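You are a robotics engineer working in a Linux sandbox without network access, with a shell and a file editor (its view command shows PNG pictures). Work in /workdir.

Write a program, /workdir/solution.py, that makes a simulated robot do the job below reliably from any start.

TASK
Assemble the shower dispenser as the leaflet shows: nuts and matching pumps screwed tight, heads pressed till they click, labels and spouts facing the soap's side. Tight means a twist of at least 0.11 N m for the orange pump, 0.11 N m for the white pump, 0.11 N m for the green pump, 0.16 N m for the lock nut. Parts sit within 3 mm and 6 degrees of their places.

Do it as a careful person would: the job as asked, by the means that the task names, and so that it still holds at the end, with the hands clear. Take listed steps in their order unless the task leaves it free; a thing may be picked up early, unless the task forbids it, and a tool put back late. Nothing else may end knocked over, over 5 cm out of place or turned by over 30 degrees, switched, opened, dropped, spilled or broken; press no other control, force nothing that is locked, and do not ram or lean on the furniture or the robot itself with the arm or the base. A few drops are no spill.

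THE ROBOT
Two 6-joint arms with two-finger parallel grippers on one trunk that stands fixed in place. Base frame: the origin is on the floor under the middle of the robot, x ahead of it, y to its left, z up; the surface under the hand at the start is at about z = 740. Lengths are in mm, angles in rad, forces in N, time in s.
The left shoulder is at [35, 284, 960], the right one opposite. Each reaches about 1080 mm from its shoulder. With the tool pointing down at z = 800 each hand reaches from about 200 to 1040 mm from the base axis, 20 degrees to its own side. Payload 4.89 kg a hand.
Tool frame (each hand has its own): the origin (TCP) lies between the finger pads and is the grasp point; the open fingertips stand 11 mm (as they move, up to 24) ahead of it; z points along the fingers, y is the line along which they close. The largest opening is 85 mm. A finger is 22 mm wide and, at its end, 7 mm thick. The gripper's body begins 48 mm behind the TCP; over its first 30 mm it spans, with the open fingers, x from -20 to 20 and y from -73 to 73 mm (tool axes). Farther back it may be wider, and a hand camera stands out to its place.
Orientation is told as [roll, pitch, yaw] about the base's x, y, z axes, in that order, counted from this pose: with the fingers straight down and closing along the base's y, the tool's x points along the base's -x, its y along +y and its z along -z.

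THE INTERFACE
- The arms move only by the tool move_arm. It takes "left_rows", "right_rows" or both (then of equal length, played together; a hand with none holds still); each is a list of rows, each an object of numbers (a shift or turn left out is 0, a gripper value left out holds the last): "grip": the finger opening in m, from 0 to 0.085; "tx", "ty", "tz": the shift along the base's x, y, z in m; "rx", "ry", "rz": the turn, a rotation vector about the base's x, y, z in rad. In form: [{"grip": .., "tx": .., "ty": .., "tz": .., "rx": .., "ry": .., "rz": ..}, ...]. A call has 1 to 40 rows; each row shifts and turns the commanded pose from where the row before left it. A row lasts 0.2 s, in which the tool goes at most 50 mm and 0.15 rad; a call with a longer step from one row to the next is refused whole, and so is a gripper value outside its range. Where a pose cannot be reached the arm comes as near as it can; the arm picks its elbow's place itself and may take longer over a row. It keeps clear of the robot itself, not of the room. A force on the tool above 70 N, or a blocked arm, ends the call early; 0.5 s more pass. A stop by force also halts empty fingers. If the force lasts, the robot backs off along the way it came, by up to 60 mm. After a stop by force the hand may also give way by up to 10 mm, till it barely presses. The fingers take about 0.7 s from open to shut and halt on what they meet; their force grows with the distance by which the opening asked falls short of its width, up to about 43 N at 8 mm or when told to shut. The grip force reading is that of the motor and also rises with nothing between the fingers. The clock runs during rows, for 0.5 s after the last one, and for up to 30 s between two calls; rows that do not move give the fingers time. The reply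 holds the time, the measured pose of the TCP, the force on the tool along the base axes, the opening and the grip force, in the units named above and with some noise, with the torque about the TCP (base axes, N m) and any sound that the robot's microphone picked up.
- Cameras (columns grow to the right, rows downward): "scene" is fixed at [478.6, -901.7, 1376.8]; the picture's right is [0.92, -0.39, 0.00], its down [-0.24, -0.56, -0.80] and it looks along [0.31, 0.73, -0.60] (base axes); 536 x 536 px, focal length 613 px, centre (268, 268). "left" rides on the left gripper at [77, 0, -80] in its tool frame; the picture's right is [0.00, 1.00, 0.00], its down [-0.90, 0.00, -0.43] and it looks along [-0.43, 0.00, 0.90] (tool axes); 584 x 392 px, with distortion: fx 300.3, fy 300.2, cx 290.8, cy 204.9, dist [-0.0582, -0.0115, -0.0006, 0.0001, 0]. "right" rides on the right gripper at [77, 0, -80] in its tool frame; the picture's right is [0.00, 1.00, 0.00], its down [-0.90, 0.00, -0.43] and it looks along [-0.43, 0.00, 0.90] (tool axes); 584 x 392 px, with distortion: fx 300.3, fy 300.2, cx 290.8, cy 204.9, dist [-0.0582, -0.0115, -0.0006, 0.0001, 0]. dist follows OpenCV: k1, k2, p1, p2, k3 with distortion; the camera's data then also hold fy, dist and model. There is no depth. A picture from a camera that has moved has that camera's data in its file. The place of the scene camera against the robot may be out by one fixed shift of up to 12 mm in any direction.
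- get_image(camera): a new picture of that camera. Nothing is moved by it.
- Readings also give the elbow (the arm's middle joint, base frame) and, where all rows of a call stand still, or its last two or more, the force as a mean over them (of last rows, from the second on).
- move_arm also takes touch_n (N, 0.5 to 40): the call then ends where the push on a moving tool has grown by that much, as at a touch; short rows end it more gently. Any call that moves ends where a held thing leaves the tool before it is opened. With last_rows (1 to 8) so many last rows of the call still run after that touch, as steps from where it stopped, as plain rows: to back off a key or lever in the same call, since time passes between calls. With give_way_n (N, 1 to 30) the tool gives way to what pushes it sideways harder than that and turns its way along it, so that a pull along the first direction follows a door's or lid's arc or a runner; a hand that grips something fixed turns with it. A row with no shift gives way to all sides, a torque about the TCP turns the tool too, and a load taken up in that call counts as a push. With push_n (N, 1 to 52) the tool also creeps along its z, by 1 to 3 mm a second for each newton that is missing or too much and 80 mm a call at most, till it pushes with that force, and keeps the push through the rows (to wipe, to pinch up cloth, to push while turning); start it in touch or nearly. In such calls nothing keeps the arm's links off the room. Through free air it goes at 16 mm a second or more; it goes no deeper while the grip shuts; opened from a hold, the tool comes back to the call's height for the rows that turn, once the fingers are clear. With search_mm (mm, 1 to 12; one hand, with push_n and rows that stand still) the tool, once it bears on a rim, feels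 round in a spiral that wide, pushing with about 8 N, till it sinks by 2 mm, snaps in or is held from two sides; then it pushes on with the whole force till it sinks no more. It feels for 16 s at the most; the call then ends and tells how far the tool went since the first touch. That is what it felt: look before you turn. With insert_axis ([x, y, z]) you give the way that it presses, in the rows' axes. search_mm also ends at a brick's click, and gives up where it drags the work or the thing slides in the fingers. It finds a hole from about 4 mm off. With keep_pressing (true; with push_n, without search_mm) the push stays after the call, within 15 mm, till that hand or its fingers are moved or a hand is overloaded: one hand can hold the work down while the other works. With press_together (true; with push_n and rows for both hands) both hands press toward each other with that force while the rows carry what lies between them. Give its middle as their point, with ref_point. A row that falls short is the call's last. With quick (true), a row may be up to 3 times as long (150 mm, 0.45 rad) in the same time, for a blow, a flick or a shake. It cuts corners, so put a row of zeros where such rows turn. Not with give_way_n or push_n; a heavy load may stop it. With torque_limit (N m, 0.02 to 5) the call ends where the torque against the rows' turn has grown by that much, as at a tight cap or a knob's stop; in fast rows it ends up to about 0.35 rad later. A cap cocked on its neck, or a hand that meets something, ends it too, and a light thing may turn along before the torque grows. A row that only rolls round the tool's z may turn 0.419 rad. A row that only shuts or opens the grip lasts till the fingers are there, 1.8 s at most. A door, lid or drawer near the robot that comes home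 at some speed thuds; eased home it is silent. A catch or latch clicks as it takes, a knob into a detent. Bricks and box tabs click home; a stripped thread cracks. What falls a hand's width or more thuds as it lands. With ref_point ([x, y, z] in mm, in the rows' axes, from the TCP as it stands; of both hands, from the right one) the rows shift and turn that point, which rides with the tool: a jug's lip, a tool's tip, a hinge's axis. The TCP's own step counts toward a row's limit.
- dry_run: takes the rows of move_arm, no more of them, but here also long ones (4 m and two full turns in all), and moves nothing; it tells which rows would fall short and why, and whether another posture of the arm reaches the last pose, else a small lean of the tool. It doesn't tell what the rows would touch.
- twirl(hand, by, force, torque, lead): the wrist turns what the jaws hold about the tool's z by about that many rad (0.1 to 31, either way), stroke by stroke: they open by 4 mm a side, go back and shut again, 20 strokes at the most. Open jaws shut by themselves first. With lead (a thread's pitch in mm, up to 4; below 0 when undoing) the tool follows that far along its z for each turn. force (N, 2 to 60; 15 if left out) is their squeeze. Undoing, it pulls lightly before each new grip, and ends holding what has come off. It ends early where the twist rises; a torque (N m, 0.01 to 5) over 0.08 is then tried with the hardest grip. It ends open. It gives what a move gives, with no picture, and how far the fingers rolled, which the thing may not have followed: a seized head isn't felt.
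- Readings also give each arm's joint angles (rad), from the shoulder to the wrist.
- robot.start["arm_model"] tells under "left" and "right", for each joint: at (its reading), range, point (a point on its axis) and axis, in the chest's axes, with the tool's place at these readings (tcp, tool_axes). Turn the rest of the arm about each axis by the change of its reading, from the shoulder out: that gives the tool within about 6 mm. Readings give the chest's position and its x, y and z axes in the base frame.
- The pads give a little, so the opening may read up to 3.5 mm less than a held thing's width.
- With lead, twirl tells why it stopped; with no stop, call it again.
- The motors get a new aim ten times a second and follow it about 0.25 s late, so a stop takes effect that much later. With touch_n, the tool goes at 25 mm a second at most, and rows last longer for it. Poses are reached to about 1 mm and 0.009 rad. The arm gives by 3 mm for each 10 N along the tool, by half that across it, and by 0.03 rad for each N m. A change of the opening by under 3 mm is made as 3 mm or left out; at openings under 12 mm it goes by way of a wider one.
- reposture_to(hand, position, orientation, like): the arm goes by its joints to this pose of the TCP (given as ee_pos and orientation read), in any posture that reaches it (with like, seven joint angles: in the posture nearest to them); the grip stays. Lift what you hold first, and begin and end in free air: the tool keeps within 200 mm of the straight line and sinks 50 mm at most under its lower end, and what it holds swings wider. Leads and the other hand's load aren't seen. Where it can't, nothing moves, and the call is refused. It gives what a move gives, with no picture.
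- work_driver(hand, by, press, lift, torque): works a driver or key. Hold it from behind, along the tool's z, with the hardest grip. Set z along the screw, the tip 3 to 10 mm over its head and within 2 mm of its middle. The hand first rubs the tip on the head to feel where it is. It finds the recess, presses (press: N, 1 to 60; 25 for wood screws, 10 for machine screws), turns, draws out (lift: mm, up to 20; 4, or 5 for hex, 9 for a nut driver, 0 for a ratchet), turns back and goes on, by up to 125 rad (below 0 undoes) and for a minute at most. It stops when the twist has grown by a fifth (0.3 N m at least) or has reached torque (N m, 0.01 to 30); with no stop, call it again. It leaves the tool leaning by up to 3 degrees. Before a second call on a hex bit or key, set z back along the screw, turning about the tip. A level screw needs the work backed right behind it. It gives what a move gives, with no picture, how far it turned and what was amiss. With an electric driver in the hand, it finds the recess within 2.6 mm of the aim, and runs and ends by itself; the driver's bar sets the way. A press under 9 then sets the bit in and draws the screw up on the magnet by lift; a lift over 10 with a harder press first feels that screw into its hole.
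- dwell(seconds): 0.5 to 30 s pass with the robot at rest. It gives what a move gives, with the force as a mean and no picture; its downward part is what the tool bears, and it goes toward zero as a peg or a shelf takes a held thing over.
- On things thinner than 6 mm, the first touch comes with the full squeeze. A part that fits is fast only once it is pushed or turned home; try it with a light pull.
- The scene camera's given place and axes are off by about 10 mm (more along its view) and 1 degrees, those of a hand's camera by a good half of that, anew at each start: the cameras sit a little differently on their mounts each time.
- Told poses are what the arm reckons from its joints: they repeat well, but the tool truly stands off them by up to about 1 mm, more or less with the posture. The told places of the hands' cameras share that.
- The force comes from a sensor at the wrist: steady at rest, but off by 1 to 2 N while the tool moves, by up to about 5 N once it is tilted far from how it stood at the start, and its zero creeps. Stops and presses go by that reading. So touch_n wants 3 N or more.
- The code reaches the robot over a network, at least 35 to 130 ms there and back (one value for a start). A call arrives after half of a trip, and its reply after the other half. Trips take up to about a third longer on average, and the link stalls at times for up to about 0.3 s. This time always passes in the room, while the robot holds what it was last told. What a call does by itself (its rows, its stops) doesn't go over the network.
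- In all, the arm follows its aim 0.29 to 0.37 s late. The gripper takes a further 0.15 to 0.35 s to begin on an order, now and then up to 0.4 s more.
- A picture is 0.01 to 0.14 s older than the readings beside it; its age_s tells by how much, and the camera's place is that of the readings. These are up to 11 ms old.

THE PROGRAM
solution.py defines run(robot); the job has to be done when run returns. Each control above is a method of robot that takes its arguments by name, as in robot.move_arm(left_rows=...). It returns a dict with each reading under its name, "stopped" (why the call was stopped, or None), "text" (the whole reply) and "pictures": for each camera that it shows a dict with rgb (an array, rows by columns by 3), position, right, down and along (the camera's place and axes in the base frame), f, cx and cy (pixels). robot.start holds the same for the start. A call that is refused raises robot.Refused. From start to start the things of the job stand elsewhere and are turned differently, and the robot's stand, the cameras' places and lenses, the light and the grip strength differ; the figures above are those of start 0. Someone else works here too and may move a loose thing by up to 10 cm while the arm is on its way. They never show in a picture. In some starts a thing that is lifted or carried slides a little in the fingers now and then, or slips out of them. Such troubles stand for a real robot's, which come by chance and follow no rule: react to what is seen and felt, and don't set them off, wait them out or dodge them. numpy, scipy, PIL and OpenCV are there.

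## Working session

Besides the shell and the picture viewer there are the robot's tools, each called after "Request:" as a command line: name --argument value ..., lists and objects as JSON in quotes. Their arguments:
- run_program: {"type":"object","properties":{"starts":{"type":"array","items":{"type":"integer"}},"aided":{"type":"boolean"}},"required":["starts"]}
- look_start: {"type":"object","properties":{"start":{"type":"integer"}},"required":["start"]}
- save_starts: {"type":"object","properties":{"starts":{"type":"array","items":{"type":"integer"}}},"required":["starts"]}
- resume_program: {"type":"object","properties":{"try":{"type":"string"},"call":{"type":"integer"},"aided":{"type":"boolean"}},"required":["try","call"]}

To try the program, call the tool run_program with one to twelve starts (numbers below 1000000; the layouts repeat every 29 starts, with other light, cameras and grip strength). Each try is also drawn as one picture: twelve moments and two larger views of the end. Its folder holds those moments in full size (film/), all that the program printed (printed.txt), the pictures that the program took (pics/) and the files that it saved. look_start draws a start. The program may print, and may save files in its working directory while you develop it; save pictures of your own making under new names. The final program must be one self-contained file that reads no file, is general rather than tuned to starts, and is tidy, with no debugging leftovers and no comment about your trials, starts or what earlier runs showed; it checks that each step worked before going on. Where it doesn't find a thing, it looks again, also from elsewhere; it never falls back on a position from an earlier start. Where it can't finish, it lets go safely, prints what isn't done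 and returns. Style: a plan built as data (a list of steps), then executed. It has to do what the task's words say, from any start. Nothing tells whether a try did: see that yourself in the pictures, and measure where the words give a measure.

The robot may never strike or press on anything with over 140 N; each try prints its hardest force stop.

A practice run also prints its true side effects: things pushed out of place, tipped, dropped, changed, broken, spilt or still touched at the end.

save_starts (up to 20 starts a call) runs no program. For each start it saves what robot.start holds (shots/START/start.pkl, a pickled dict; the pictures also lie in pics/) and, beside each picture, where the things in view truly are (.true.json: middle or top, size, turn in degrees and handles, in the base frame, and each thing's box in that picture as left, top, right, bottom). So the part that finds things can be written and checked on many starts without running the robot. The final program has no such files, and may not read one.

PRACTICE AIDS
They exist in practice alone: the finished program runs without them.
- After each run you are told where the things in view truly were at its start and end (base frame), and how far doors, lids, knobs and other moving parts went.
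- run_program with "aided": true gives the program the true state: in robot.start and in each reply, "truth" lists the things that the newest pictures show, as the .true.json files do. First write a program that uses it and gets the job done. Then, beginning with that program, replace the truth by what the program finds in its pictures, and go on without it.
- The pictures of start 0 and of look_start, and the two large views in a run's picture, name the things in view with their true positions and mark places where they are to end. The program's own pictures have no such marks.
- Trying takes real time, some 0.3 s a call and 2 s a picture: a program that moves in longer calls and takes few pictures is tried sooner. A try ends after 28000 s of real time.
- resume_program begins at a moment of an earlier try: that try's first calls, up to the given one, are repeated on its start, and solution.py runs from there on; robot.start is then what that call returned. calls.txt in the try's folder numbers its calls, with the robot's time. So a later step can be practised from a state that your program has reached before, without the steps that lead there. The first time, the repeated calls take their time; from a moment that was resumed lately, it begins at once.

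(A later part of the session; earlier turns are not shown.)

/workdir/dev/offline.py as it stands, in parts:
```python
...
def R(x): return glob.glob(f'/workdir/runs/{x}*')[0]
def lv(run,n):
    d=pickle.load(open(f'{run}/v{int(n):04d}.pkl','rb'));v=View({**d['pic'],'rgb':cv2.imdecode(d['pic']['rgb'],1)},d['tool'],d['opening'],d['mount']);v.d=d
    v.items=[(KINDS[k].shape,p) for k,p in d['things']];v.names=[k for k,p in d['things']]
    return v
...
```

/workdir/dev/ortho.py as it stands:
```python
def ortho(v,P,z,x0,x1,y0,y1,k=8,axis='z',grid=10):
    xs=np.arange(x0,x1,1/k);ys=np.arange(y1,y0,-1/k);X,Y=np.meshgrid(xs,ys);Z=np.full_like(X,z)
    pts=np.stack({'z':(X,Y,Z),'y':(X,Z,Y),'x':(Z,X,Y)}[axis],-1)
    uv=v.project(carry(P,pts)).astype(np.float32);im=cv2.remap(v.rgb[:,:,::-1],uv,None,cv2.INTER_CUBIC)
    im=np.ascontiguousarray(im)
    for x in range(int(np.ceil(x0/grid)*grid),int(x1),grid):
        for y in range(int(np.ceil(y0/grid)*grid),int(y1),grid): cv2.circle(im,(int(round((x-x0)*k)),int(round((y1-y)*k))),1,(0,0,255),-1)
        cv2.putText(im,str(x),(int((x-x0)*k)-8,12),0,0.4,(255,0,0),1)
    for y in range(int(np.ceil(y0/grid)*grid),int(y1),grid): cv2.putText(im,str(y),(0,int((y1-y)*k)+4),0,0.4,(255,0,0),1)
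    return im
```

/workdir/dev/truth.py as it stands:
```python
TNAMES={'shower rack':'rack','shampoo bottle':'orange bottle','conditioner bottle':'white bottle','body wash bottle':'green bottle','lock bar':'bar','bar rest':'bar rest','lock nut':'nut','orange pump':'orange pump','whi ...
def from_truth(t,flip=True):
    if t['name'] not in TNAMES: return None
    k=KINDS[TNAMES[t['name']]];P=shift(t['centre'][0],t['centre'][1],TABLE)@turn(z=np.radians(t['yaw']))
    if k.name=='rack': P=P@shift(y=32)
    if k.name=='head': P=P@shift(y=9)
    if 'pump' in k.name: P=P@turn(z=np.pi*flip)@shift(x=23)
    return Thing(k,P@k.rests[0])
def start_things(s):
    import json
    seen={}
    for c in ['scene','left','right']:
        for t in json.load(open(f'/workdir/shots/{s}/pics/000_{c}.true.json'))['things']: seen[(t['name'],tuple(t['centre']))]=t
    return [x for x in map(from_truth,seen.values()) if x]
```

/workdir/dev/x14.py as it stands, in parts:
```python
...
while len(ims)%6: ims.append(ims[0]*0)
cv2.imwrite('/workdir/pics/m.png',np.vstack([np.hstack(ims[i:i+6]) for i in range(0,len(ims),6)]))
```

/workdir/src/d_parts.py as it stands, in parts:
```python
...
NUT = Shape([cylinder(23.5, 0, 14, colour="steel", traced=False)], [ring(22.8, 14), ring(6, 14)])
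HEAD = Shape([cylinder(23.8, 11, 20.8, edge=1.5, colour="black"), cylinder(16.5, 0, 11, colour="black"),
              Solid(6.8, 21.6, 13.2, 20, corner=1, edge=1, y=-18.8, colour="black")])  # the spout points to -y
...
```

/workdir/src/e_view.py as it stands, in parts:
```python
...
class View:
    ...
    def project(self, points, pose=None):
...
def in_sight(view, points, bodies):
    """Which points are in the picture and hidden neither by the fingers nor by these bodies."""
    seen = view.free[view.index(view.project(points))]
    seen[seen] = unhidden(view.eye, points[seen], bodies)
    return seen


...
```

```bash
cd /workdir; cat src/g_z_find.py; cat dev/show.py; cat dev/fall.py | head -70
```

```text
# ---------------------------------------------------------------- finding things

CELL = 2.5
WORK_AREA = ((540, 1220), (-800, 560))
HUES = {"orange", "green", "pink", "teal"}  # colours that nothing in the background has
FALL = 220.0  # how far to the side a falling thing gets


def ramp(values, low, high):
    return np.clip((values - low) / (high - low), 0, 1)


def plane(area, height=0.0, cell=CELL):
    x, y = np.meshgrid(*(np.arange(low, high + cell / 2, cell) for low, high in area), indexing="ij")
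    return np.stack([x, y, np.full_like(x, TABLE + height)], -1)


def table_colour(views):
    """The table's colour as it would show if no channel were overexposed."""
    points = plane(((700, 950), (-500, 300)), cell=5)
    pixels = 1 + np.vstack([view.smooth[at][view.free[at]] for view in views for at in [view.index(view.project(points))]])
    wooden = pixels[pixels[:, 0] > 1.25 * pixels[:, 2]]
    sound = wooden[wooden[:, 0] <= max(250, np.percentile(wooden[:, 0], 10))]
    return np.median(sound / sound[:, 1:2], 0) * np.median(wooden[:, 1])


def tints(pixels, wood):
    """How well these pixels match each named colour, judged against the colour of the table."""
    light = np.log((pixels + 8) / (wood + 8))
    red, blue = light[..., 0] - light[..., 1] + 0.19, light[..., 2] - light[..., 1] - 0.27
    level, pale = light.mean(-1), ramp(blue, -0.19, -0.1)
    tinted = pale * ramp(-pixels.min(-1), -245, -232)
    pink, teal = tinted * ramp(red + 0.7 * blue, 0.04, 0.1), tinted * ramp(-red, 0.05, 0.13)
    grey = pale * (1 - pink) * (1 - teal)
    return {"orange": ramp(red, 0.29, 0.41), "green": (1 - pale) * ramp(-red, 0.05, 0.17), "pink": pink, "teal": teal,
            "steel": grey, "white": grey * ramp(level, -0.5, -0.15), "black": pale * ramp(-level, 0.2, 0.55)}


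def creases(view):
    """Where the brightness changes sharply."""
    light = np.log(view.smooth.mean(2) + 20)
    return ramp(np.hypot(*np.gradient(light)), 0.01, 0.06)


def nearest(views, shape, pose, bodies):
    """The few views that show a thing at this pose largest."""
    middle, points = carry(pose, shape.middle), carry(pose, shape.points[::len(shape.points) // 23 + 1])
    views = [view for view in views if in_sight(view, points, bodies).mean() > 0.45]
    return sorted(views, key=lambda view: np.linalg.norm(view.eye - middle))[:4]


class Finder:
    """Finds things on the table in a set of views. What is known already is masked out."""

    def __init__(self, views, world):
        self.views, self.world = views, world
        self.maps = [{name: (255 * values).astype(np.uint8)
                      for name, values in {**tints(view.smooth, view.wood), "creased": creases(view)}.items()}
                     for view in views]
        self.unexplained = [view.free.copy() for view in views]
        for thing in world.placed():
            self.mask(thing)

    def mask(self, thing):
        for view, unexplained in zip(self.views, self.unexplained):
            unexplained &= ~view.cover([solid for solid in thing.kind.shape.solids if not solid.blends], thing.pose)

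    def votes(self, height, colours):
        """For each cell of a level plane, the share of the views in which it has each of these colours."""
        points = plane(WORK_AREA, height).astype(np.float32)
        total, count = np.zeros((len(colours), *points.shape[:2]), np.float32), 0.02
        for view, maps, unexplained in zip(self.views, self.maps, self.unexplained):
            at = view.index(view.project(points, view.pose.astype(np.float32)))
            weight = unexplained[at] * (300 / np.linalg.norm(points - view.eye, axis=-1)) ** 3
            total += [weight * np.max([maps[name][at] for name in colour.split()], 0) / 255 for colour in colours]
            count = count + weight
        return dict(zip(colours, (total / count).astype(np.float32)))

    def guesses(self, kind, rest, number):
        """The poses at which the colours best match a thing that lies so, and how well."""
        solids = [solid for solid in kind.shape.solids if solid.colour]
        parts = set()
        for solid in solids:
            heights = carry(rest, solid.points)[:, 2]
            levels = (heights.min() + 5, heights.max() - 4) if np.ptp(heights) > 40 else (heights.mean(),)
            parts |= {(3 * round(level / 3), solid.colour) for level in levels}
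        votes = {height: self.votes(height, [c for h, c in parts if h == height]) for height in dict(parts)}
        radius = CELL * (np.linalg.norm(carry(rest, kind.shape.points)[:, :2], axis=1).max() // CELL + 5)
        span = 2 * np.pi / (1 if abs(rest[2, 2]) < 0.9 else 4 if kind.labelled else kind.turns)
        yaws = np.linspace(0, span, int(span * radius / 8) + 1, endpoint=False)
        scores = 1
        for height, colour in parts:
            layers = []
            for yaw in yaws:
                local = carry(inverse(shift(z=TABLE) @ turn(z=yaw) @ rest), plane([(-radius, radius)] * 2, height))
                gaps = np.array([solid.gap(local) for solid in solids])
                gap = gaps[[solid.colour == colour for solid in solids]].min(0)
                inside, around = gap < 1, (gaps.min(0) > 3) & (gap < 11)
                kernel = inside / max(inside.sum(), 1) - around / max(around.sum(), 1)
                layers.append(cv2.filter2D(votes[height][colour], -1, kernel.astype(np.float32)))
            scores = scores * (np.array(layers).clip(0) + 0.01) ** (1 / len(parts))
        points = plane(WORK_AREA)
        scores *= (points[..., 0] < self.world.wall_at(points[..., 1]) - 18) & (points[..., 1] > self.world.side)
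        found = []
        for _ in range(number):
            turned, *cell = np.unravel_index(scores.argmax(), scores.shape)
            place = points[tuple(cell)]
            found.append((scores.max(), shift(*place) @ turn(z=yaws[turned]) @ rest))
            alike = abs((yaws - yaws[turned] + span / 2) % span - span / 2) < 0.4 + 4 / radius
            scores[alike[:, None, None] & (np.linalg.norm(points - place, axis=-1) < 15)] = 0
        return found

    def evidence(self, colours, points):
        """For each point and view, from -100 to 100: how much the pixel there speaks for a thing of these colours."""
        top = plane(WORK_AREA, cell=4)
        top = top[(top[..., 0] < self.world.wall_at(top[..., 1]) - 10) & (top[..., 1] > self.world.side)]
        layers = []
        for view, maps, unexplained in zip(self.views, self.maps, self.unexplained):
            bare = np.zeros(view.free.shape, np.uint8)
            bare[view.index(view.project(top))] = 1
            bare = unexplained & (cv2.morphologyEx(bare, cv2.MORPH_CLOSE, np.ones((9, 9), np.uint8)) > 0)
            alike, telling = (np.max([maps[colour] for colour in some], 0) / 255 for some in (colours, colours & HUES or colours))
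            worth = np.where(bare, 2 * alike - 1, view.free * (telling - 0.3) * (1 if colours & HUES else 0.1))
            worth = (100 * cv2.GaussianBlur(worth, (0, 0), 1.5)).astype(np.int8)
            layers.append(worth[view.index(view.project(points, view.pose.astype(np.float32)))])
        return np.stack(layers, -1)

    def tumbles(self, shape, near):
        """Poses of any kind round this point in which a thing best covers the pixels of its colours."""
        random, cell = np.random.default_rng(0), 3.0
        area = [(middle - FALL, middle + FALL) for middle in near[:2]]
        points = np.stack([plane(area, height, cell) for height in np.arange(-3, 160, cell)], 2).astype(np.float32)
        evidence = self.evidence(shape.colours, points)
        behind = points[..., 0] > self.world.wall_at(points[..., 1]) - 10  # the stands are pale, and not solid
        evidence[behind] -= 15
        evidence[self.world.gaps(np.pad(points[..., None, :], [(0, 0)] * 4 + [(0, 1)])) < np.where(behind, -50, -3)] = -100
        evidence[:, :, 0] = -100
        skin, normals = shape.skin(200, random)
        eyes = np.array([view.eye for view in self.views])

        def cover(places, turns):
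            turns = turns.transpose(0, 2, 1)
            cells = ((skin @ turns + places[:, None] - points[0, 0, 0]) / cell).round().astype(int)
            facing = abs(normals @ turns @ unit(eyes - places[:, None]).transpose(0, 2, 1))
            return (evidence[tuple(cells.clip(0, np.array(behind.shape) - 1).T)].swapaxes(0, 1) * facing).mean((1, 2)) / 50

        odds = evidence.mean(-1).clip(0.01).ravel() ** 3
        places = points.reshape(-1, 3)[random.choice(len(odds), 2000, p=odds / odds.sum())]
        turns = Rotation.random(len(places), random).as_matrix()
        scores = cover(places, turns)
        places, turns, scores = (values[np.argsort(-scores)[:200]] for values in (places, turns, scores))
        for size in np.geomspace(30, 1, 250):
            steps = size * random.normal(size=(len(places), 6)) * (random.random((len(places), 6)) < 0.4)
            tried = (places + np.einsum("nij,nj->ni", turns, steps[:, :3]),
                     turns @ Rotation.from_rotvec(steps[:, 3:] / shape.radii).as_matrix())
            new = cover(*tried)
            better = new > scores
            places[better], turns[better], scores[better] = tried[0][better], tried[1][better], new[better]
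        found = []
        for number in np.argsort(-scores):
            pose = shift(*places[number]) @ turn(*Rotation.from_matrix(turns[number]).as_rotvec()) @ shift(*-shape.middle)
            if all(shape.gaps(other, carry_spheres(pose, shape.spheres)[0]).max() > 8 for other in found):
                found.append(pose)
        return found[:14]

    def fit(self, kind, pose, reach):
        bodies = self.world.bodies()
        return kind.fit(pose, nearest(self.views, kind.shape, pose, bodies), reach, bodies)

    def match(self, kind, rests):
        """The best pose for a thing of this kind that rests on the table, and the share of its edges that were found."""
        guesses = sorted((guess for rest in rests for guess in self.guesses(kind, rest, 6)), key=lambda g: -g[0])
        best, result = 0.0, (None, 0.0)
        for score, pose in guesses:
            if score > max(0.1, 0.6 * guesses[0][0]) and result[1] < 0.88:
                pose, share = self.fit(kind, pose, 5.0)
                note("  guess", kind.name, pose[:3, 3].round(), round(score, 2), round(share, 2))
                if share + score / 2 > best:
                    best, result = share + score / 2, (pose, share)
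        return result

    def rematch(self, thing, seats):
        """The same for a thing that was lost: it may be where it was, in one of these seats, or have fallen any way."""
        kind = thing.kind
        fits = [self.match(kind, kind.rests), self.fit(kind, thing.last, 2.0)]
        if kind.grasps and max(share for _, share in fits) < 0.88:
            def refined(guess):
                return self.fit(kind, self.fit(kind, kind.righted(guess), 5.0)[0], 2.0)

            tumbles = self.tumbles(kind.shape, thing.last[:3, 3])
            guesses = [*seats, *tumbles, *(levelled(pose, kind.shape.middle) for pose in tumbles)]
            best = sorted(map(refined, guesses), key=lambda fit: -fit[1])[:3]
            pose, share = max(best + [refined(pose @ kind.shape.flip) for pose, _ in best], key=lambda fit: fit[1])
            note("  tumble", kind.name, pose[:3, 3].round(), pose[:3, 2].round(2), round(share, 2), [round(s, 2) for _, s in fits])
            if share > kind.clear:
                fits.append((kind.righted(pose), share - 0.05))
        return max(fits, key=lambda fit: fit[1])

    def find(self, things, seats=()):
        """Gives these things the poses at which they show, the clearest first. `seats` are pairs of name and pose."""
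        for doubt in (0.0, 0.15):
            for thing in [thing for thing in things if thing.pose is None]:
                kind = thing.kind
                if thing.last is None:
                    pose, share = self.match(kind, kind.rests if doubt else kind.rests[:1])
                else:
                    pose, share = self.rematch(thing, [seat for name, seat in seats if name == kind.name])
                if share > kind.clear or share > kind.clear - doubt and (thing.last is None or distance(pose, thing.last) < FALL):
                    for other in things if share > kind.clear else ():  # a part of this thing was taken for another
                        if other.pose is not None and kind.shape.gaps(pose, np.r_[other.middle, 0][None]) < -2:
                            other.pose = None
                    self.world.place(thing, pose)
                    self.mask(thing)

    def bounds(self):
        """Where the pale stands at the back begin, for each y, and where the pale side table begins."""
        grey = (self.votes(0, ["steel"])["steel"] > 0.4).astype(np.uint8)
        grey = cv2.morphologyEx(grey, cv2.MORPH_CLOSE, np.ones((3, 3), np.uint8))
        wide, deep = (cv2.morphologyEx(grey, cv2.MORPH_OPEN, np.ones(size, np.uint8)) > 0 for size in ((9, 61), (91, 9)))
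        x, y, _ = np.moveaxis(plane(WORK_AREA), -1, 0)
        rack = self.world.rack.pose[:3, 3]
        side = y[deep & (x < rack[0]) & (y < rack[1] - 200)].max(initial=-np.inf)
        front = np.where(wide & (x > rack[0] + 90) & (y > side + 20), x, np.inf).min(0)
        stands = np.isfinite(front)
        front = np.interp(y[0], y[0, stands], front[stands]) if stands.any() else x[-1]
        return (y[0], ndimage.minimum_filter1d(front, 33)), side


def label_evidence(thing, views, bodies):
    """For each side of a bottle, how much darker its middle is than its upper rim; nan where no view shows it."""
    spots = np.array([(x, -24.3, z) for z in (92, 70, 60, 50, 40, 30) for x in (-13, -10, 10, 13)])
    evidence = np.full(4, np.nan)
    for side in range(4):
        pose = thing.pose @ turn(z=side * np.pi / 2)
        points, differences = carry(pose, spots), []
        for view in views:
            seen = in_sight(view, points, bodies)
            if unit(view.eye - points[0]) @ -pose[:3, 1] > 0.25 and seen[:4].sum() > 1 and seen[4:].sum() > 7:
                light = np.log(view.smooth[view.index(view.project(points))].max(1) + 15)
                differences.append(np.median(light[:4][seen[:4]]) - np.median(light[4:][seen[4:]]))
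        if differences:
            evidence[side] = np.median(differences)
    return evidence
exec(open('/workdir/dev/offline.py').read())
run=R(sys.argv[1]);ims=[];k=float(os.environ.get('K',1.6))
for n in sys.argv[2:]:
    raw=n.endswith('r');v=lv(run,n.rstrip('r'))
    im=cv2.resize(v.rgb[::-1,::-1,::-1],None,fx=k,fy=k,interpolation=cv2.INTER_CUBIC) if raw or not v.items else overlay(v,v.items,k,crop=False)
    im=np.ascontiguousarray(im);cv2.putText(im,n,(5,20),0,0.7,(0,0,255),2);ims.append(im)
sheet(ims)
exec(open('/workdir/dev/offline.py').read())
CASES={'029_start300':('orange bottle',(953,-73,766)),'029_start301':('green bottle',(951,-523,764)),'029_start302':('green bottle',(903,-369,764)),
'029_start303':('orange bottle',(784,-289,803)),'029_start304':('white bottle',(711,-133,779)),'029_start305':('orange bottle',(795,-92,809)),
'029_start306':('bar',(920,22,742)),'029_start307':('white bottle',(752,68,786)),'029_start308':('green bottle',(794,-138,809)),
'029_start310':('green bottle',(915,-306,803)),'029_start311':('green bottle',(795,-37,809)),
'030_start315':('white bottle',(810,-112,786)),'030_start316':('white bottle',(807,-24,784)),'030_start323':('white bottle',(795,-137,786)),'030_start321':('bar',(795,-66,849)),
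'027_start175':('white bottle',(794,-114,809)),'027_start183':('bar',(749,39,755)),'027_start189':('orange bottle',(731,-169,809)),'027_start196':('bar',(752,129,764))}
def case(name):
    """job with the world as known after the drop, and the tour's views"""
    run=R(name);log=open(run+'/log.txt').read().splitlines()
    import re
    k=next((i for i,l in enumerate(log) if 'DROP' in l and name[:3]=='030'),None) or next(i for i,l in enumerate(log) if 'left the tool' in l)
    n0=int(next(re.match(r'\[(\d+)',l)[1] for l in log[k::-1] if l.startswith('[')))
    ns=sorted(int(f[-8:-4]) for f in glob.glob(run+'/v*.pkl'))
    last=lv(run,max(n for n in ns if n<=n0))
    V=[v for v in (lv(run,n) for n in [n for n in ns if n>n0][:30]) if v.opening>80][:24]
    sn=max(s for s in (int(f[-8:-4]) for f in glob.glob(run+'/s*.pkl')) if s<=n0)
    J=state(name,sn);W=J.world;kind=CASES[name][0]
    known=list(V[0].d["things"])
    for t in W.things:
        m=[i for i,(k,p) in enumerate(known) if k==t.kind.name and (k!=kind)]
        if t.kind.name==kind: t.pose=t.seat=None
        else: t.pose=known.pop(m[0])[1]
    for h in HANDS:
        own=[v for v in V if v.d['hand']==h];w=table_colour(own)
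        for v in own: v.wood=w
    return J,V,W.named(kind)[0]
if __name__=='__main__':
    ims=[]
    for name in sys.argv[1:]:
        J,V,t=case(name);c=np.array(CASES[name][1],float);print(name,len(V))
        for v in sorted([v for v in V if in_sight(v,c[None],[])[0]],key=lambda v:np.linalg.norm(v.eye-c))[:3]:
            p=v.project(c);im=cv2.getRectSubPix(v.rgb,(300,220),tuple(map(float,p)))[::-1,::-1,::-1]
            ims.append(cv2.resize(im,None,fx=1.05,fy=1.05))
    sheet(ims)
```

```bash
cd /workdir; echo "#### 227"; awk '/press the head at x = -72/{f=1} f' runs/036_start227/log.txt | grep -v "guess\|  seen\|push " | cut -c1-250 | head -60; echo "#### 233"; awk '/press the head at x = 72/{f=1} f' runs/036_start233/log.txt | cut -c1-250 | head -34; echo "### 234"; awk '/nut at x = -126/{f=1} f' runs/036_start234/log.txt | cut -c1-200 | head -90
```

```text
#### 227
[523 1729s] ===== press press the head at x = -72 mm of the rack
[523 1729s] take head left tilts 0.0 0.0 width 23.8 to [795. 105. 884.]
[528 1749s] measure head 2 [-0.44 -0.26  0.  ] [ 0.    0.   -0.03] 0.91
[530 1753s] feel None [-0.    0.18  0.36] [-1.3  1.3  0.1]
[531 1755s] gripped head 23.7 [-0.9  1.5  0.2] [ 0.17  0.13 -0.46]
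[534 1760s] move_arm {} -> [673.2, -68.0, 920.3] [-0.002, -0.004, -1.309] 14.1 {'heard': 'thud', 'stopped': 'stopped in row 12 (left hand): the held thing left the tool; the commanded pose is now the measured one'}
Mishap: the head slipped out of the fingers
[586 1861s] verify rack [-0.6  0.4  0. ] 0.85
[586 1861s] verify dish [-0.2 -0.   0. ] 0.75
[586 1861s] verify soap [-0.2  0.   0. ] 0.83
[586 1861s] verify holder [-0.   0.1  0. ] 0.77
[586 1861s] verify head [ 0. -0.  0.] 1.0
[586 1861s] verify head [-0.   0.2  0. ] 0.93
[586 1861s]   tumble head [763.  55. 735.] [ 0.27 -0.02  0.96] 0.79 [0.62, 0.23]
[586 1861s] found head (array([763. ,  55. , 734.9]), 0)
[586 1861s] take head left tilts 0.0 0.0 width 23.8 to [794. 105. 884.]
[591 1893s] measure head 2 [-0.07  0.34  0.  ] [0.   0.   0.01] 0.91
[593 1897s] feel None [0.28 0.16 0.36] [-1.2  1.4 -0.1]
[594 1898s] gripped head 23.7 [-1.2  1.2  0. ] [ 0.15 -0.44 -0.46]
[600 1910s] measure rack 2 [ 0.81 -0.11  0.  ] [0. 0. 0.] 0.88
[600 1910s] mate [-0.07 -0.51  0.  ] 0.86
[602 1915s] feel stopped in row 10 (left hand): the force on the tool changed [0.05 0.16 8.4 ] [-0.6  1.2 -0.5]
[602 1915s] lowered [ 0.07 -0.04  5.4 ]
[604 1918s] move_arm {'push_n': 25} -> [794.9, 104.1, 914.6] [0.002, -0.002, -0.504] 23.7 {'heard': 'snap'}
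[609 1928s] feel stopped in row 11 (left hand): the force on the tool changed [ 0.4 -0.3  7.4] [-1.8  0.8  0.6]
[617 1941s] measure rack 2 [-0.86 -0.05  0.  ] [0. 0. 0.] 0.88
[617 1941s] inspect head 2 [0.88 0.87 0.  ] [ 0.    0.   -0.04] 0.85 tipped 0.015
[617 1941s] ===== press press the head at x = 0 mm of the rack
[617 1941s] take head left tilts 0.26 0.26 width 23.8 to [652. -83. 740.]
[621 1951s] measure head 2 [ 0.   -0.03  0.  ] [ 0.    0.   -0.02] 0.97
[623 1954s] feel None [-0.13  0.41 -0.09] [-1.3  1.3 -0.3]
[624 1957s] gripped head 23.7 [-1.3  1.3 -0.5] [ 0.15 -0.47  0.34]
[631 1974s] feel stopped in row 8 (left hand): the force on the tool changed  [0.48 0.24 3.  ] [-0.7  1.   0.6]
[633 1978s] take head right tilts 0.0 0.0 width 23.8 to [792.  33. 884.]
[638 1996s] measure head 2 [0.74 0.46 0.  ] [0.   0.   0.01] 0.96
[640 2000s] feel None [ 0.18 -0.58 -0.04] [ 1.8 -1.5  0.3]
[641 2002s] gripped head 23.7 [ 1.5 -1.5  0.6] [ 0.35 -0.54 -0.16]
[644 2006s] move_arm {} -> [677.6, -70.5, 896.0] [0.0, 0.004, 0.974] 14.1 {'stopped': 'stopped in row 10 (right hand): the held thing left the tool; the commanded pose is now the measured one'}
Mishap: the head slipped out of the fingers
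[695 2102s] verify rack [0.3 0.2 0. ] 0.87
[695 2102s] verify dish [0.1 0.1 0. ] 0.81
[695 2102s] verify soap [0. 0. 0.] 0.91
[695 2102s] verify holder [ 0.2 -0.   0. ] 0.76
[695 2102s] verify head [ 0.1  0.2 -0. ] 0.67
[695 2102s]   tumble head [795. 104. 883.] [-0.   -0.01  1.  ] 0.92 [0.66, 0.18]
[695 2102s] found head (array([795. , 104.2, 882.8]), -92)
Mishap: there is no room for the hand
[745 2217s] verify rack [-0.2  0.1  0. ] 0.86
[745 2217s] verify dish [-0.2 -0.1  0. ] 0.8
[745 2217s] verify soap [-0.1 -0.   0. ] 0.9
[745 2217s] verify holder [-0.2 -0.1  0. ] 0.7
[745 2217s] verify head [-0.  -0.2  0.1] 0.81
[745 2217s] verify head [ 0.1 -0.2 -0.2] 0.92
Mishap: there is no room for the hand
[795 2314s] verify rack [ 0.1 -0.3  0. ] 0.86
[795 2314s] verify dish [0.1 0.1 0. ] 0.75
[795 2314s] verify soap [0.1 0.2 0. ] 0.86
[795 2314s] verify holder [0.1 0.  0. ] 0.78
[795 2314s] verify head [0.2 0.1 0.1] 0.77
[795 2314s] verify head [-0.2  0.3  0.3] 0.85
#### 233
[421 1517s] ===== press press the head at x = 72 mm of the rack
[421 1517s] take head left tilts 0.79 0.79 width 23.8 to [669. -16. 740.]
[426 1534s] measure head 2 [0.3  0.68 0.  ] [ 0.    0.   -0.01] 1.0
[428 1538s] feel None [ 0.23 -0.26  0.09] [0.1 0.4 1. ]
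[429 1540s] gripped head 23.6 [0.  0.4 1.6] [-0.19 -0.24  0.39]
[432 1545s] move_arm {} -> [884.3, -1.6, 989.6] [-0.002, 0.784, 1.471] 13.9 {'heard': 'thud', 'stopped': 'stopped in row 15 (left hand): the held thing left the tool; the commanded pose is now the measured one'}
Mishap: the head slipped out of the fingers
[482 1643s] verify rack [1.  0.4 0. ] 0.82
[482 1643s] verify dish [ 0. -0.  0.] 0.76
[482 1643s] verify soap [1.1 0.2 0. ] 0.88
[482 1643s] verify holder [ 0.6 -0.4  0. ] 0.74
[482 1643s]   guess head [925. 221. 740.] 0.47 0.59
[482 1643s]   guess head [927. 219. 740.] 0.41 0.51
[482 1643s]   guess head [925. 220. 740.] 0.4 0.47
[482 1643s]   guess head [925. 220. 740.] 0.4 0.5
[482 1643s]   guess head [925. 221. 740.] 0.4 0.49
[482 1643s]   guess head [925. 220. 740.] 0.39 0.57
[482 1643s]   tumble head [795. -45. 884.] [-0.   -0.01  1.  ] 0.91 [0.59, 0.38]
[482 1643s] found head (array([794.5, -45.4, 883.6]), -92)
Mishap: there is no room for the hand
[532 1756s] verify rack [-0.2 -0.   0. ] 0.83
[532 1756s] verify dish [0.  0.3 0. ] 0.79
[532 1756s] verify soap [-0.3  0.1  0. ] 0.84
[532 1756s] verify holder [-0.1 -0.   0. ] 0.71
[532 1756s] verify head [ 0.  -0.  -0.2] 0.9
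Mishap: there is no room for the hand
[582 1852s] verify rack [-0.6 -0.1  0. ] 0.81
[582 1852s] verify dish [-0.  -0.3  0. ] 0.72
[582 1852s] verify soap [-0.9 -0.1  0. ] 0.9
[582 1852s] verify holder [-0.6  0.4  0. ] 0.74
[582 1852s] verify head [-0.  -0.2 -0.2] 0.92
Mishap: there is no room for the hand
[632 1947s] verify rack [0.7 0.2 0. ] 0.81
[632 1947s] verify dish [-0.  0.  0.] 0.77
### 234
[147 347s] ===== screw screw the nut at x = -126 mm of the rack
[147 347s] take nut left tilts 0.0 0.0 width 23.5 to [796.  60. 851.]
[153 371s] measure nut 2 [-0.06 -0.08  0.  ] [0.   0.   0.01] 1.0
[155 375s] feel None [ 0.36 -0.3   0.54] [-0.3  1.1  0.8]
[156 378s] gripped nut 22.4 [-0.3  1.1  1.1] [-0.5   0.24 -0.64]
[160 384s]   seen nut [0.99 0.04 1.46] [0.   0.04 0.  ] 0.91 apart 1.11 SLID
[162 390s]   seen nut [1.07 0.17 1.36] [0.   0.01 0.  ] 1.0 apart 1.32 SLID
[164 394s] feel stopped in row 9 (left hand): the force on the tool changed  [ 0.33 -0.34  5.9 ] [-0.1  0.6  1.5]
[166 397s] take nut left tilts 0.0 0.0 width 23.5 to [796.  60. 851.]
[170 404s] measure nut 2 [ 0.69 -1.01  0.  ] [ 0.    0.   -0.03] 1.0
[172 408s] feel None [ 0.27 -0.09  0.34] [-0.2  0.7  1.5]
[173 410s] gripped nut 22.0 [-0.2  0.5  1.1] [-0.21  0.2  -0.24]
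[176 415s] move_arm {} -> [721.2, -154.2, 896.8] [0.0, 0.002, -0.918] 13.2 {'heard': 'thud', 'stopped': 'stopped in row 12 (left hand): the held thing left the tool; the commanded pose is now the meas
Mishap: the nut slipped out of the fingers
[228 520s] verify rack [-0.1  0.5  0. ] 0.79
[228 520s] verify dish [0. 0. 0.] 0.69
[228 520s] verify soap [ 0.2 -0.2  0. ] 0.73
[228 520s] verify holder [0.3 0.2 0. ] 0.77
[228 520s] verify head [0.  0.1 0. ] 0.97
[228 520s] verify head [-0.  0.  0.] 0.96
[228 520s] verify head [ 0.1 -0.   0. ] 0.92
[228 520s] verify orange pump [ 0.1  0.  -0.4] 0.91
[228 520s] verify green pump [ 0.  -0.2  0.4] 0.89
[228 520s] verify nut [ 0.2 -0.1  0. ] 1.0
[228 520s] verify white pump [ 0.3  0.1 -0.2] 0.95
[228 520s]   guess nut [ 626. -121.  753.] 0.75 0.62
[228 520s]   guess nut [ 611. -118.  751.] 0.75 0.61
[228 520s]   guess nut [ 621. -113.  753.] 0.75 0.7
[228 520s]   guess nut [ 611. -120.  751.] 0.74 0.72
[228 520s]   guess nut [ 616. -130.  751.] 0.74 0.61
[228 520s]   guess nut [ 611. -129.  750.] 0.74 0.6
[228 520s]   guess nut [ 615. -118.  740.] 0.73 0.71
[228 520s]   tumble nut [812.  45. 743.] [-0.03 -0.3   0.95] 0.73 [0.72, 0.4]
[228 520s]   guess nut [ 626. -121.  753.] 0.75 0.62
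[228 520s]   guess nut [ 611. -118.  751.] 0.75 0.61
[228 520s]   guess nut [ 621. -113.  753.] 0.75 0.7
[228 520s]   guess nut [ 611. -120.  751.] 0.74 0.72
[228 520s]   guess nut [ 616. -130.  751.] 0.74 0.61
[228 520s]   guess nut [ 611. -129.  750.] 0.74 0.6
[228 520s]   guess nut [ 615. -118.  740.] 0.73 0.71
[228 520s]   tumble nut [812.  45. 743.] [-0.03 -0.3   0.95] 0.73 [0.72, 0.4]
[228 520s] found nut (array([ 611.5, -120. ,  751.4]), -166)
[228 520s] take nut right tilts 0.0 0.0 width 23.5 to [795.  61. 851.]
[233 561s] measure nut 2 [-0.25 -0.08  0.  ] [0.   0.   0.01] 1.0
[235 565s] feel None [ 0.03 -0.17  0.74] [ 0.2  0.4 -0.4]
[236 568s] gripped nut 22.0 [0.5 0.8 0. ] [ 0.08  0.15 -0.74]
[240 577s]   seen nut [-0.08  0.01 -0.2 ] [-0.   -0.01  0.  ] 0.93 apart 0.1 
[242 580s]   seen nut [-0.17 -0.05 -0.32] [ 0.   -0.01  0.  ] 0.91 apart 0.25 
[242 580s] measure rack 2 [-0.03 -0.53  0.  ] [0. 0. 0.] 0.9
[242 580s] mate [-0.12  0.01  0.  ] 0.9
[244 585s] feel stopped in row 11 (right hand): the force on the tool change [0.12 0.13 8.9 ] [0.6 1.6 0.3]
[244 585s] lowered [0.21 0.23 5.9 ]
[245 651s] twirl {'hand': 'right', 'by': 31.0, 'force': 15, 'torque': 0.22, 'lead': 1.0} -> [795.1, 59.9, 881.1] [-0.009, 0.005, -2.26] 34.4 {'fingers rolled': 18.151, 'strokes': 7}
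[245 651s] twirled 3.44
[246 715s] twirl {'hand': 'right', 'by': 23.618449966364093, 'force': 15, 'torque': 0.22, 'lead': 1.0} -> [794.0, 59.9, 879.5] [-0.004, 0.009, -2.265] 34.4 {'fingers rolled': 15.708, 'strokes': 6}
[246 715s] twirled 1.84
[247 752s] twirl {'hand': 'right', 'by': 13.565353474876611, 'force': 15, 'torque': 0.22, 'lead': 1.0} -> [795.0, 60.7, 878.8] [0.011, -0.004, 0.682] 34.4 {'fingers rolled': 4.136, 'strokes': 4, 'stop
[247 752s] twirled 1.14
[252 759s] measure rack 2 [0.07 0.52 0.  ] [0. 0. 0.] 0.87
[252 759s] inspect nut 2 [0.04 0.31 0.  ] [0. 0. 0.] 0.95 tipped 0.001
[252 759s] ===== screw screw the nut at x = 126 mm of the rack
[252 759s] take nut left tilts 0.01 0.0 width 23.5 to [683.  30. 752.]
[257 783s] measure nut 2 [ 0.51 -0.55 -0.67] [ 0.01 -0.04 -0.03] 0.8
[259 787s] feel None [ 0.34 -0.27  0.17] [-0.8  0.9  1.3]
[260 788s] gripped nut 23.9 [-0.7  1.   1.2] [0.26 0.43 0.14]
[264 797s]   seen nut [-0.92 -0.01 -0.76] [-0.    0.04 -0.  ] 0.43 apart 1.41 SLID
[266 801s] feel stopped in row 8 (left hand): the force on the tool changed  [ 0.3 -0.3  3.3] [-0.2  1.   0.4]
[268 806s] take nut left tilts 1.05 0.52 width 23.5 to [683.  30. 740.]
[272 818s] measure nut 2 [ 0.78 -1.47 -0.03] [-0.03  0.05 -0.1 ] 0.59
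[274 822s] feel None [-0.27  0.28  0.27] [-0.7  2.2  0.6]
[275 824s] gripped nut 13.6 [-0.6  2.6  1. ] [ 0.26 -0.46 -0.28]
Mishap: the fingers missed the nut
[327 928s] verify rack [0.  0.3 0. ] 0.8
[327 928s] verify dish [-0.1  0.   0. ] 0.68
[327 928s] verify soap [-0.2  0.   0. ] 0.75
[327 928s] verify holder [-0.6  0.   0. ] 0.72
[327 928s] verify head [ 0.  -0.2  0. ] 0.98
[327 928s] verify head [-0.  -0.1  0. ] 0.98
[327 928s] verify head [-0.2  0.1  0. ] 0.94
[327 928s] verify orange pump [0.  0.1 0.1] 0.94
[327 928s] verify green pump [-0.   0.1 -0.6] 0.92
[327 928s] verify white pump [-0.   0.2 -0.2] 0.93
[327 928s]   guess nut [685.  29. 740.] 0.78 0.71
[327 928s]   guess nut [688.  28. 751.] 0.78 0.78
[327 928s]   guess nut [678.  26. 752.] 0.78 0.56
[327 928s]   guess nut [686.  22. 752.] 0.78 0.64
[327 928s]   guess nut [675.  36. 751.] 0.78 0.67
[327 928s]   guess nut [684.  36. 751.] 0.77 0.7
[327 928s]   guess nut [687.  31. 753.] 0.77 0.57
[327 928s]   tumble nut [795.  62. 851.] [-0.02 -0.05  1.  ] 0.92 [0.78, 0.56]
```

```bash
cd /workdir; export OMP_NUM_THREADS=1 OPENBLAS_NUM_THREADS=1; cat > dev/crop.py <<'E'
exec(open('/workdir/dev/offline.py').read())
# usage: crop.py run:from:to:x,y,z ...  -> the nearest views of that point, enlarged
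ims=[];N=int(os.environ.get('N',5));S=int(os.environ.get('S',80))
for a in sys.argv[1:]:
    r,f,t,p=a.split(':');run=R(r);c=np.array(p.split(','),float)
    ns=[n for n in sorted(int(f[-8:-4]) for f in glob.glob(run+'/v*.pkl')) if int(f)<=n<=int(t)]
    V=[(n,lv(run,n)) for n in ns];V=[(n,v) for n,v in V if in_sight(v,c[None],[it for it in v.items if it[0] not in (HEAD,NUT)])[0]]
    row=[]
    for n,v in sorted(V,key=lambda nv:np.linalg.norm(nv[1].eye-c))[:N]:
        s=int(S*300/np.linalg.norm(v.eye-c))
        im=cv2.getRectSubPix(v.rgb,(s,s),tuple(map(float,v.project(c))))[::-1,::-1,::-1]
        im=cv2.resize(im,(250,250),interpolation=cv2.INTER_CUBIC);cv2.putText(im,f'{r[-3:]} {n}',(3,15),0,0.5,(0,0,255),1);row.append(im)
    ims.append(np.hstack(row+[np.zeros((250,250,3),np.uint8)]*(N-len(row))))
cv2.imwrite('/workdir/pics/m.png',np.vstack(ims))
E
python dev/crop.py 036_start227:645:800:743,-30,753 036_start227:645:800:754,-97,755 036_start233:433:600:923,213,751 036_start234:177:260:615,-120,750 036_start234:267:400:685,29,750
```

```text
(no output)
```

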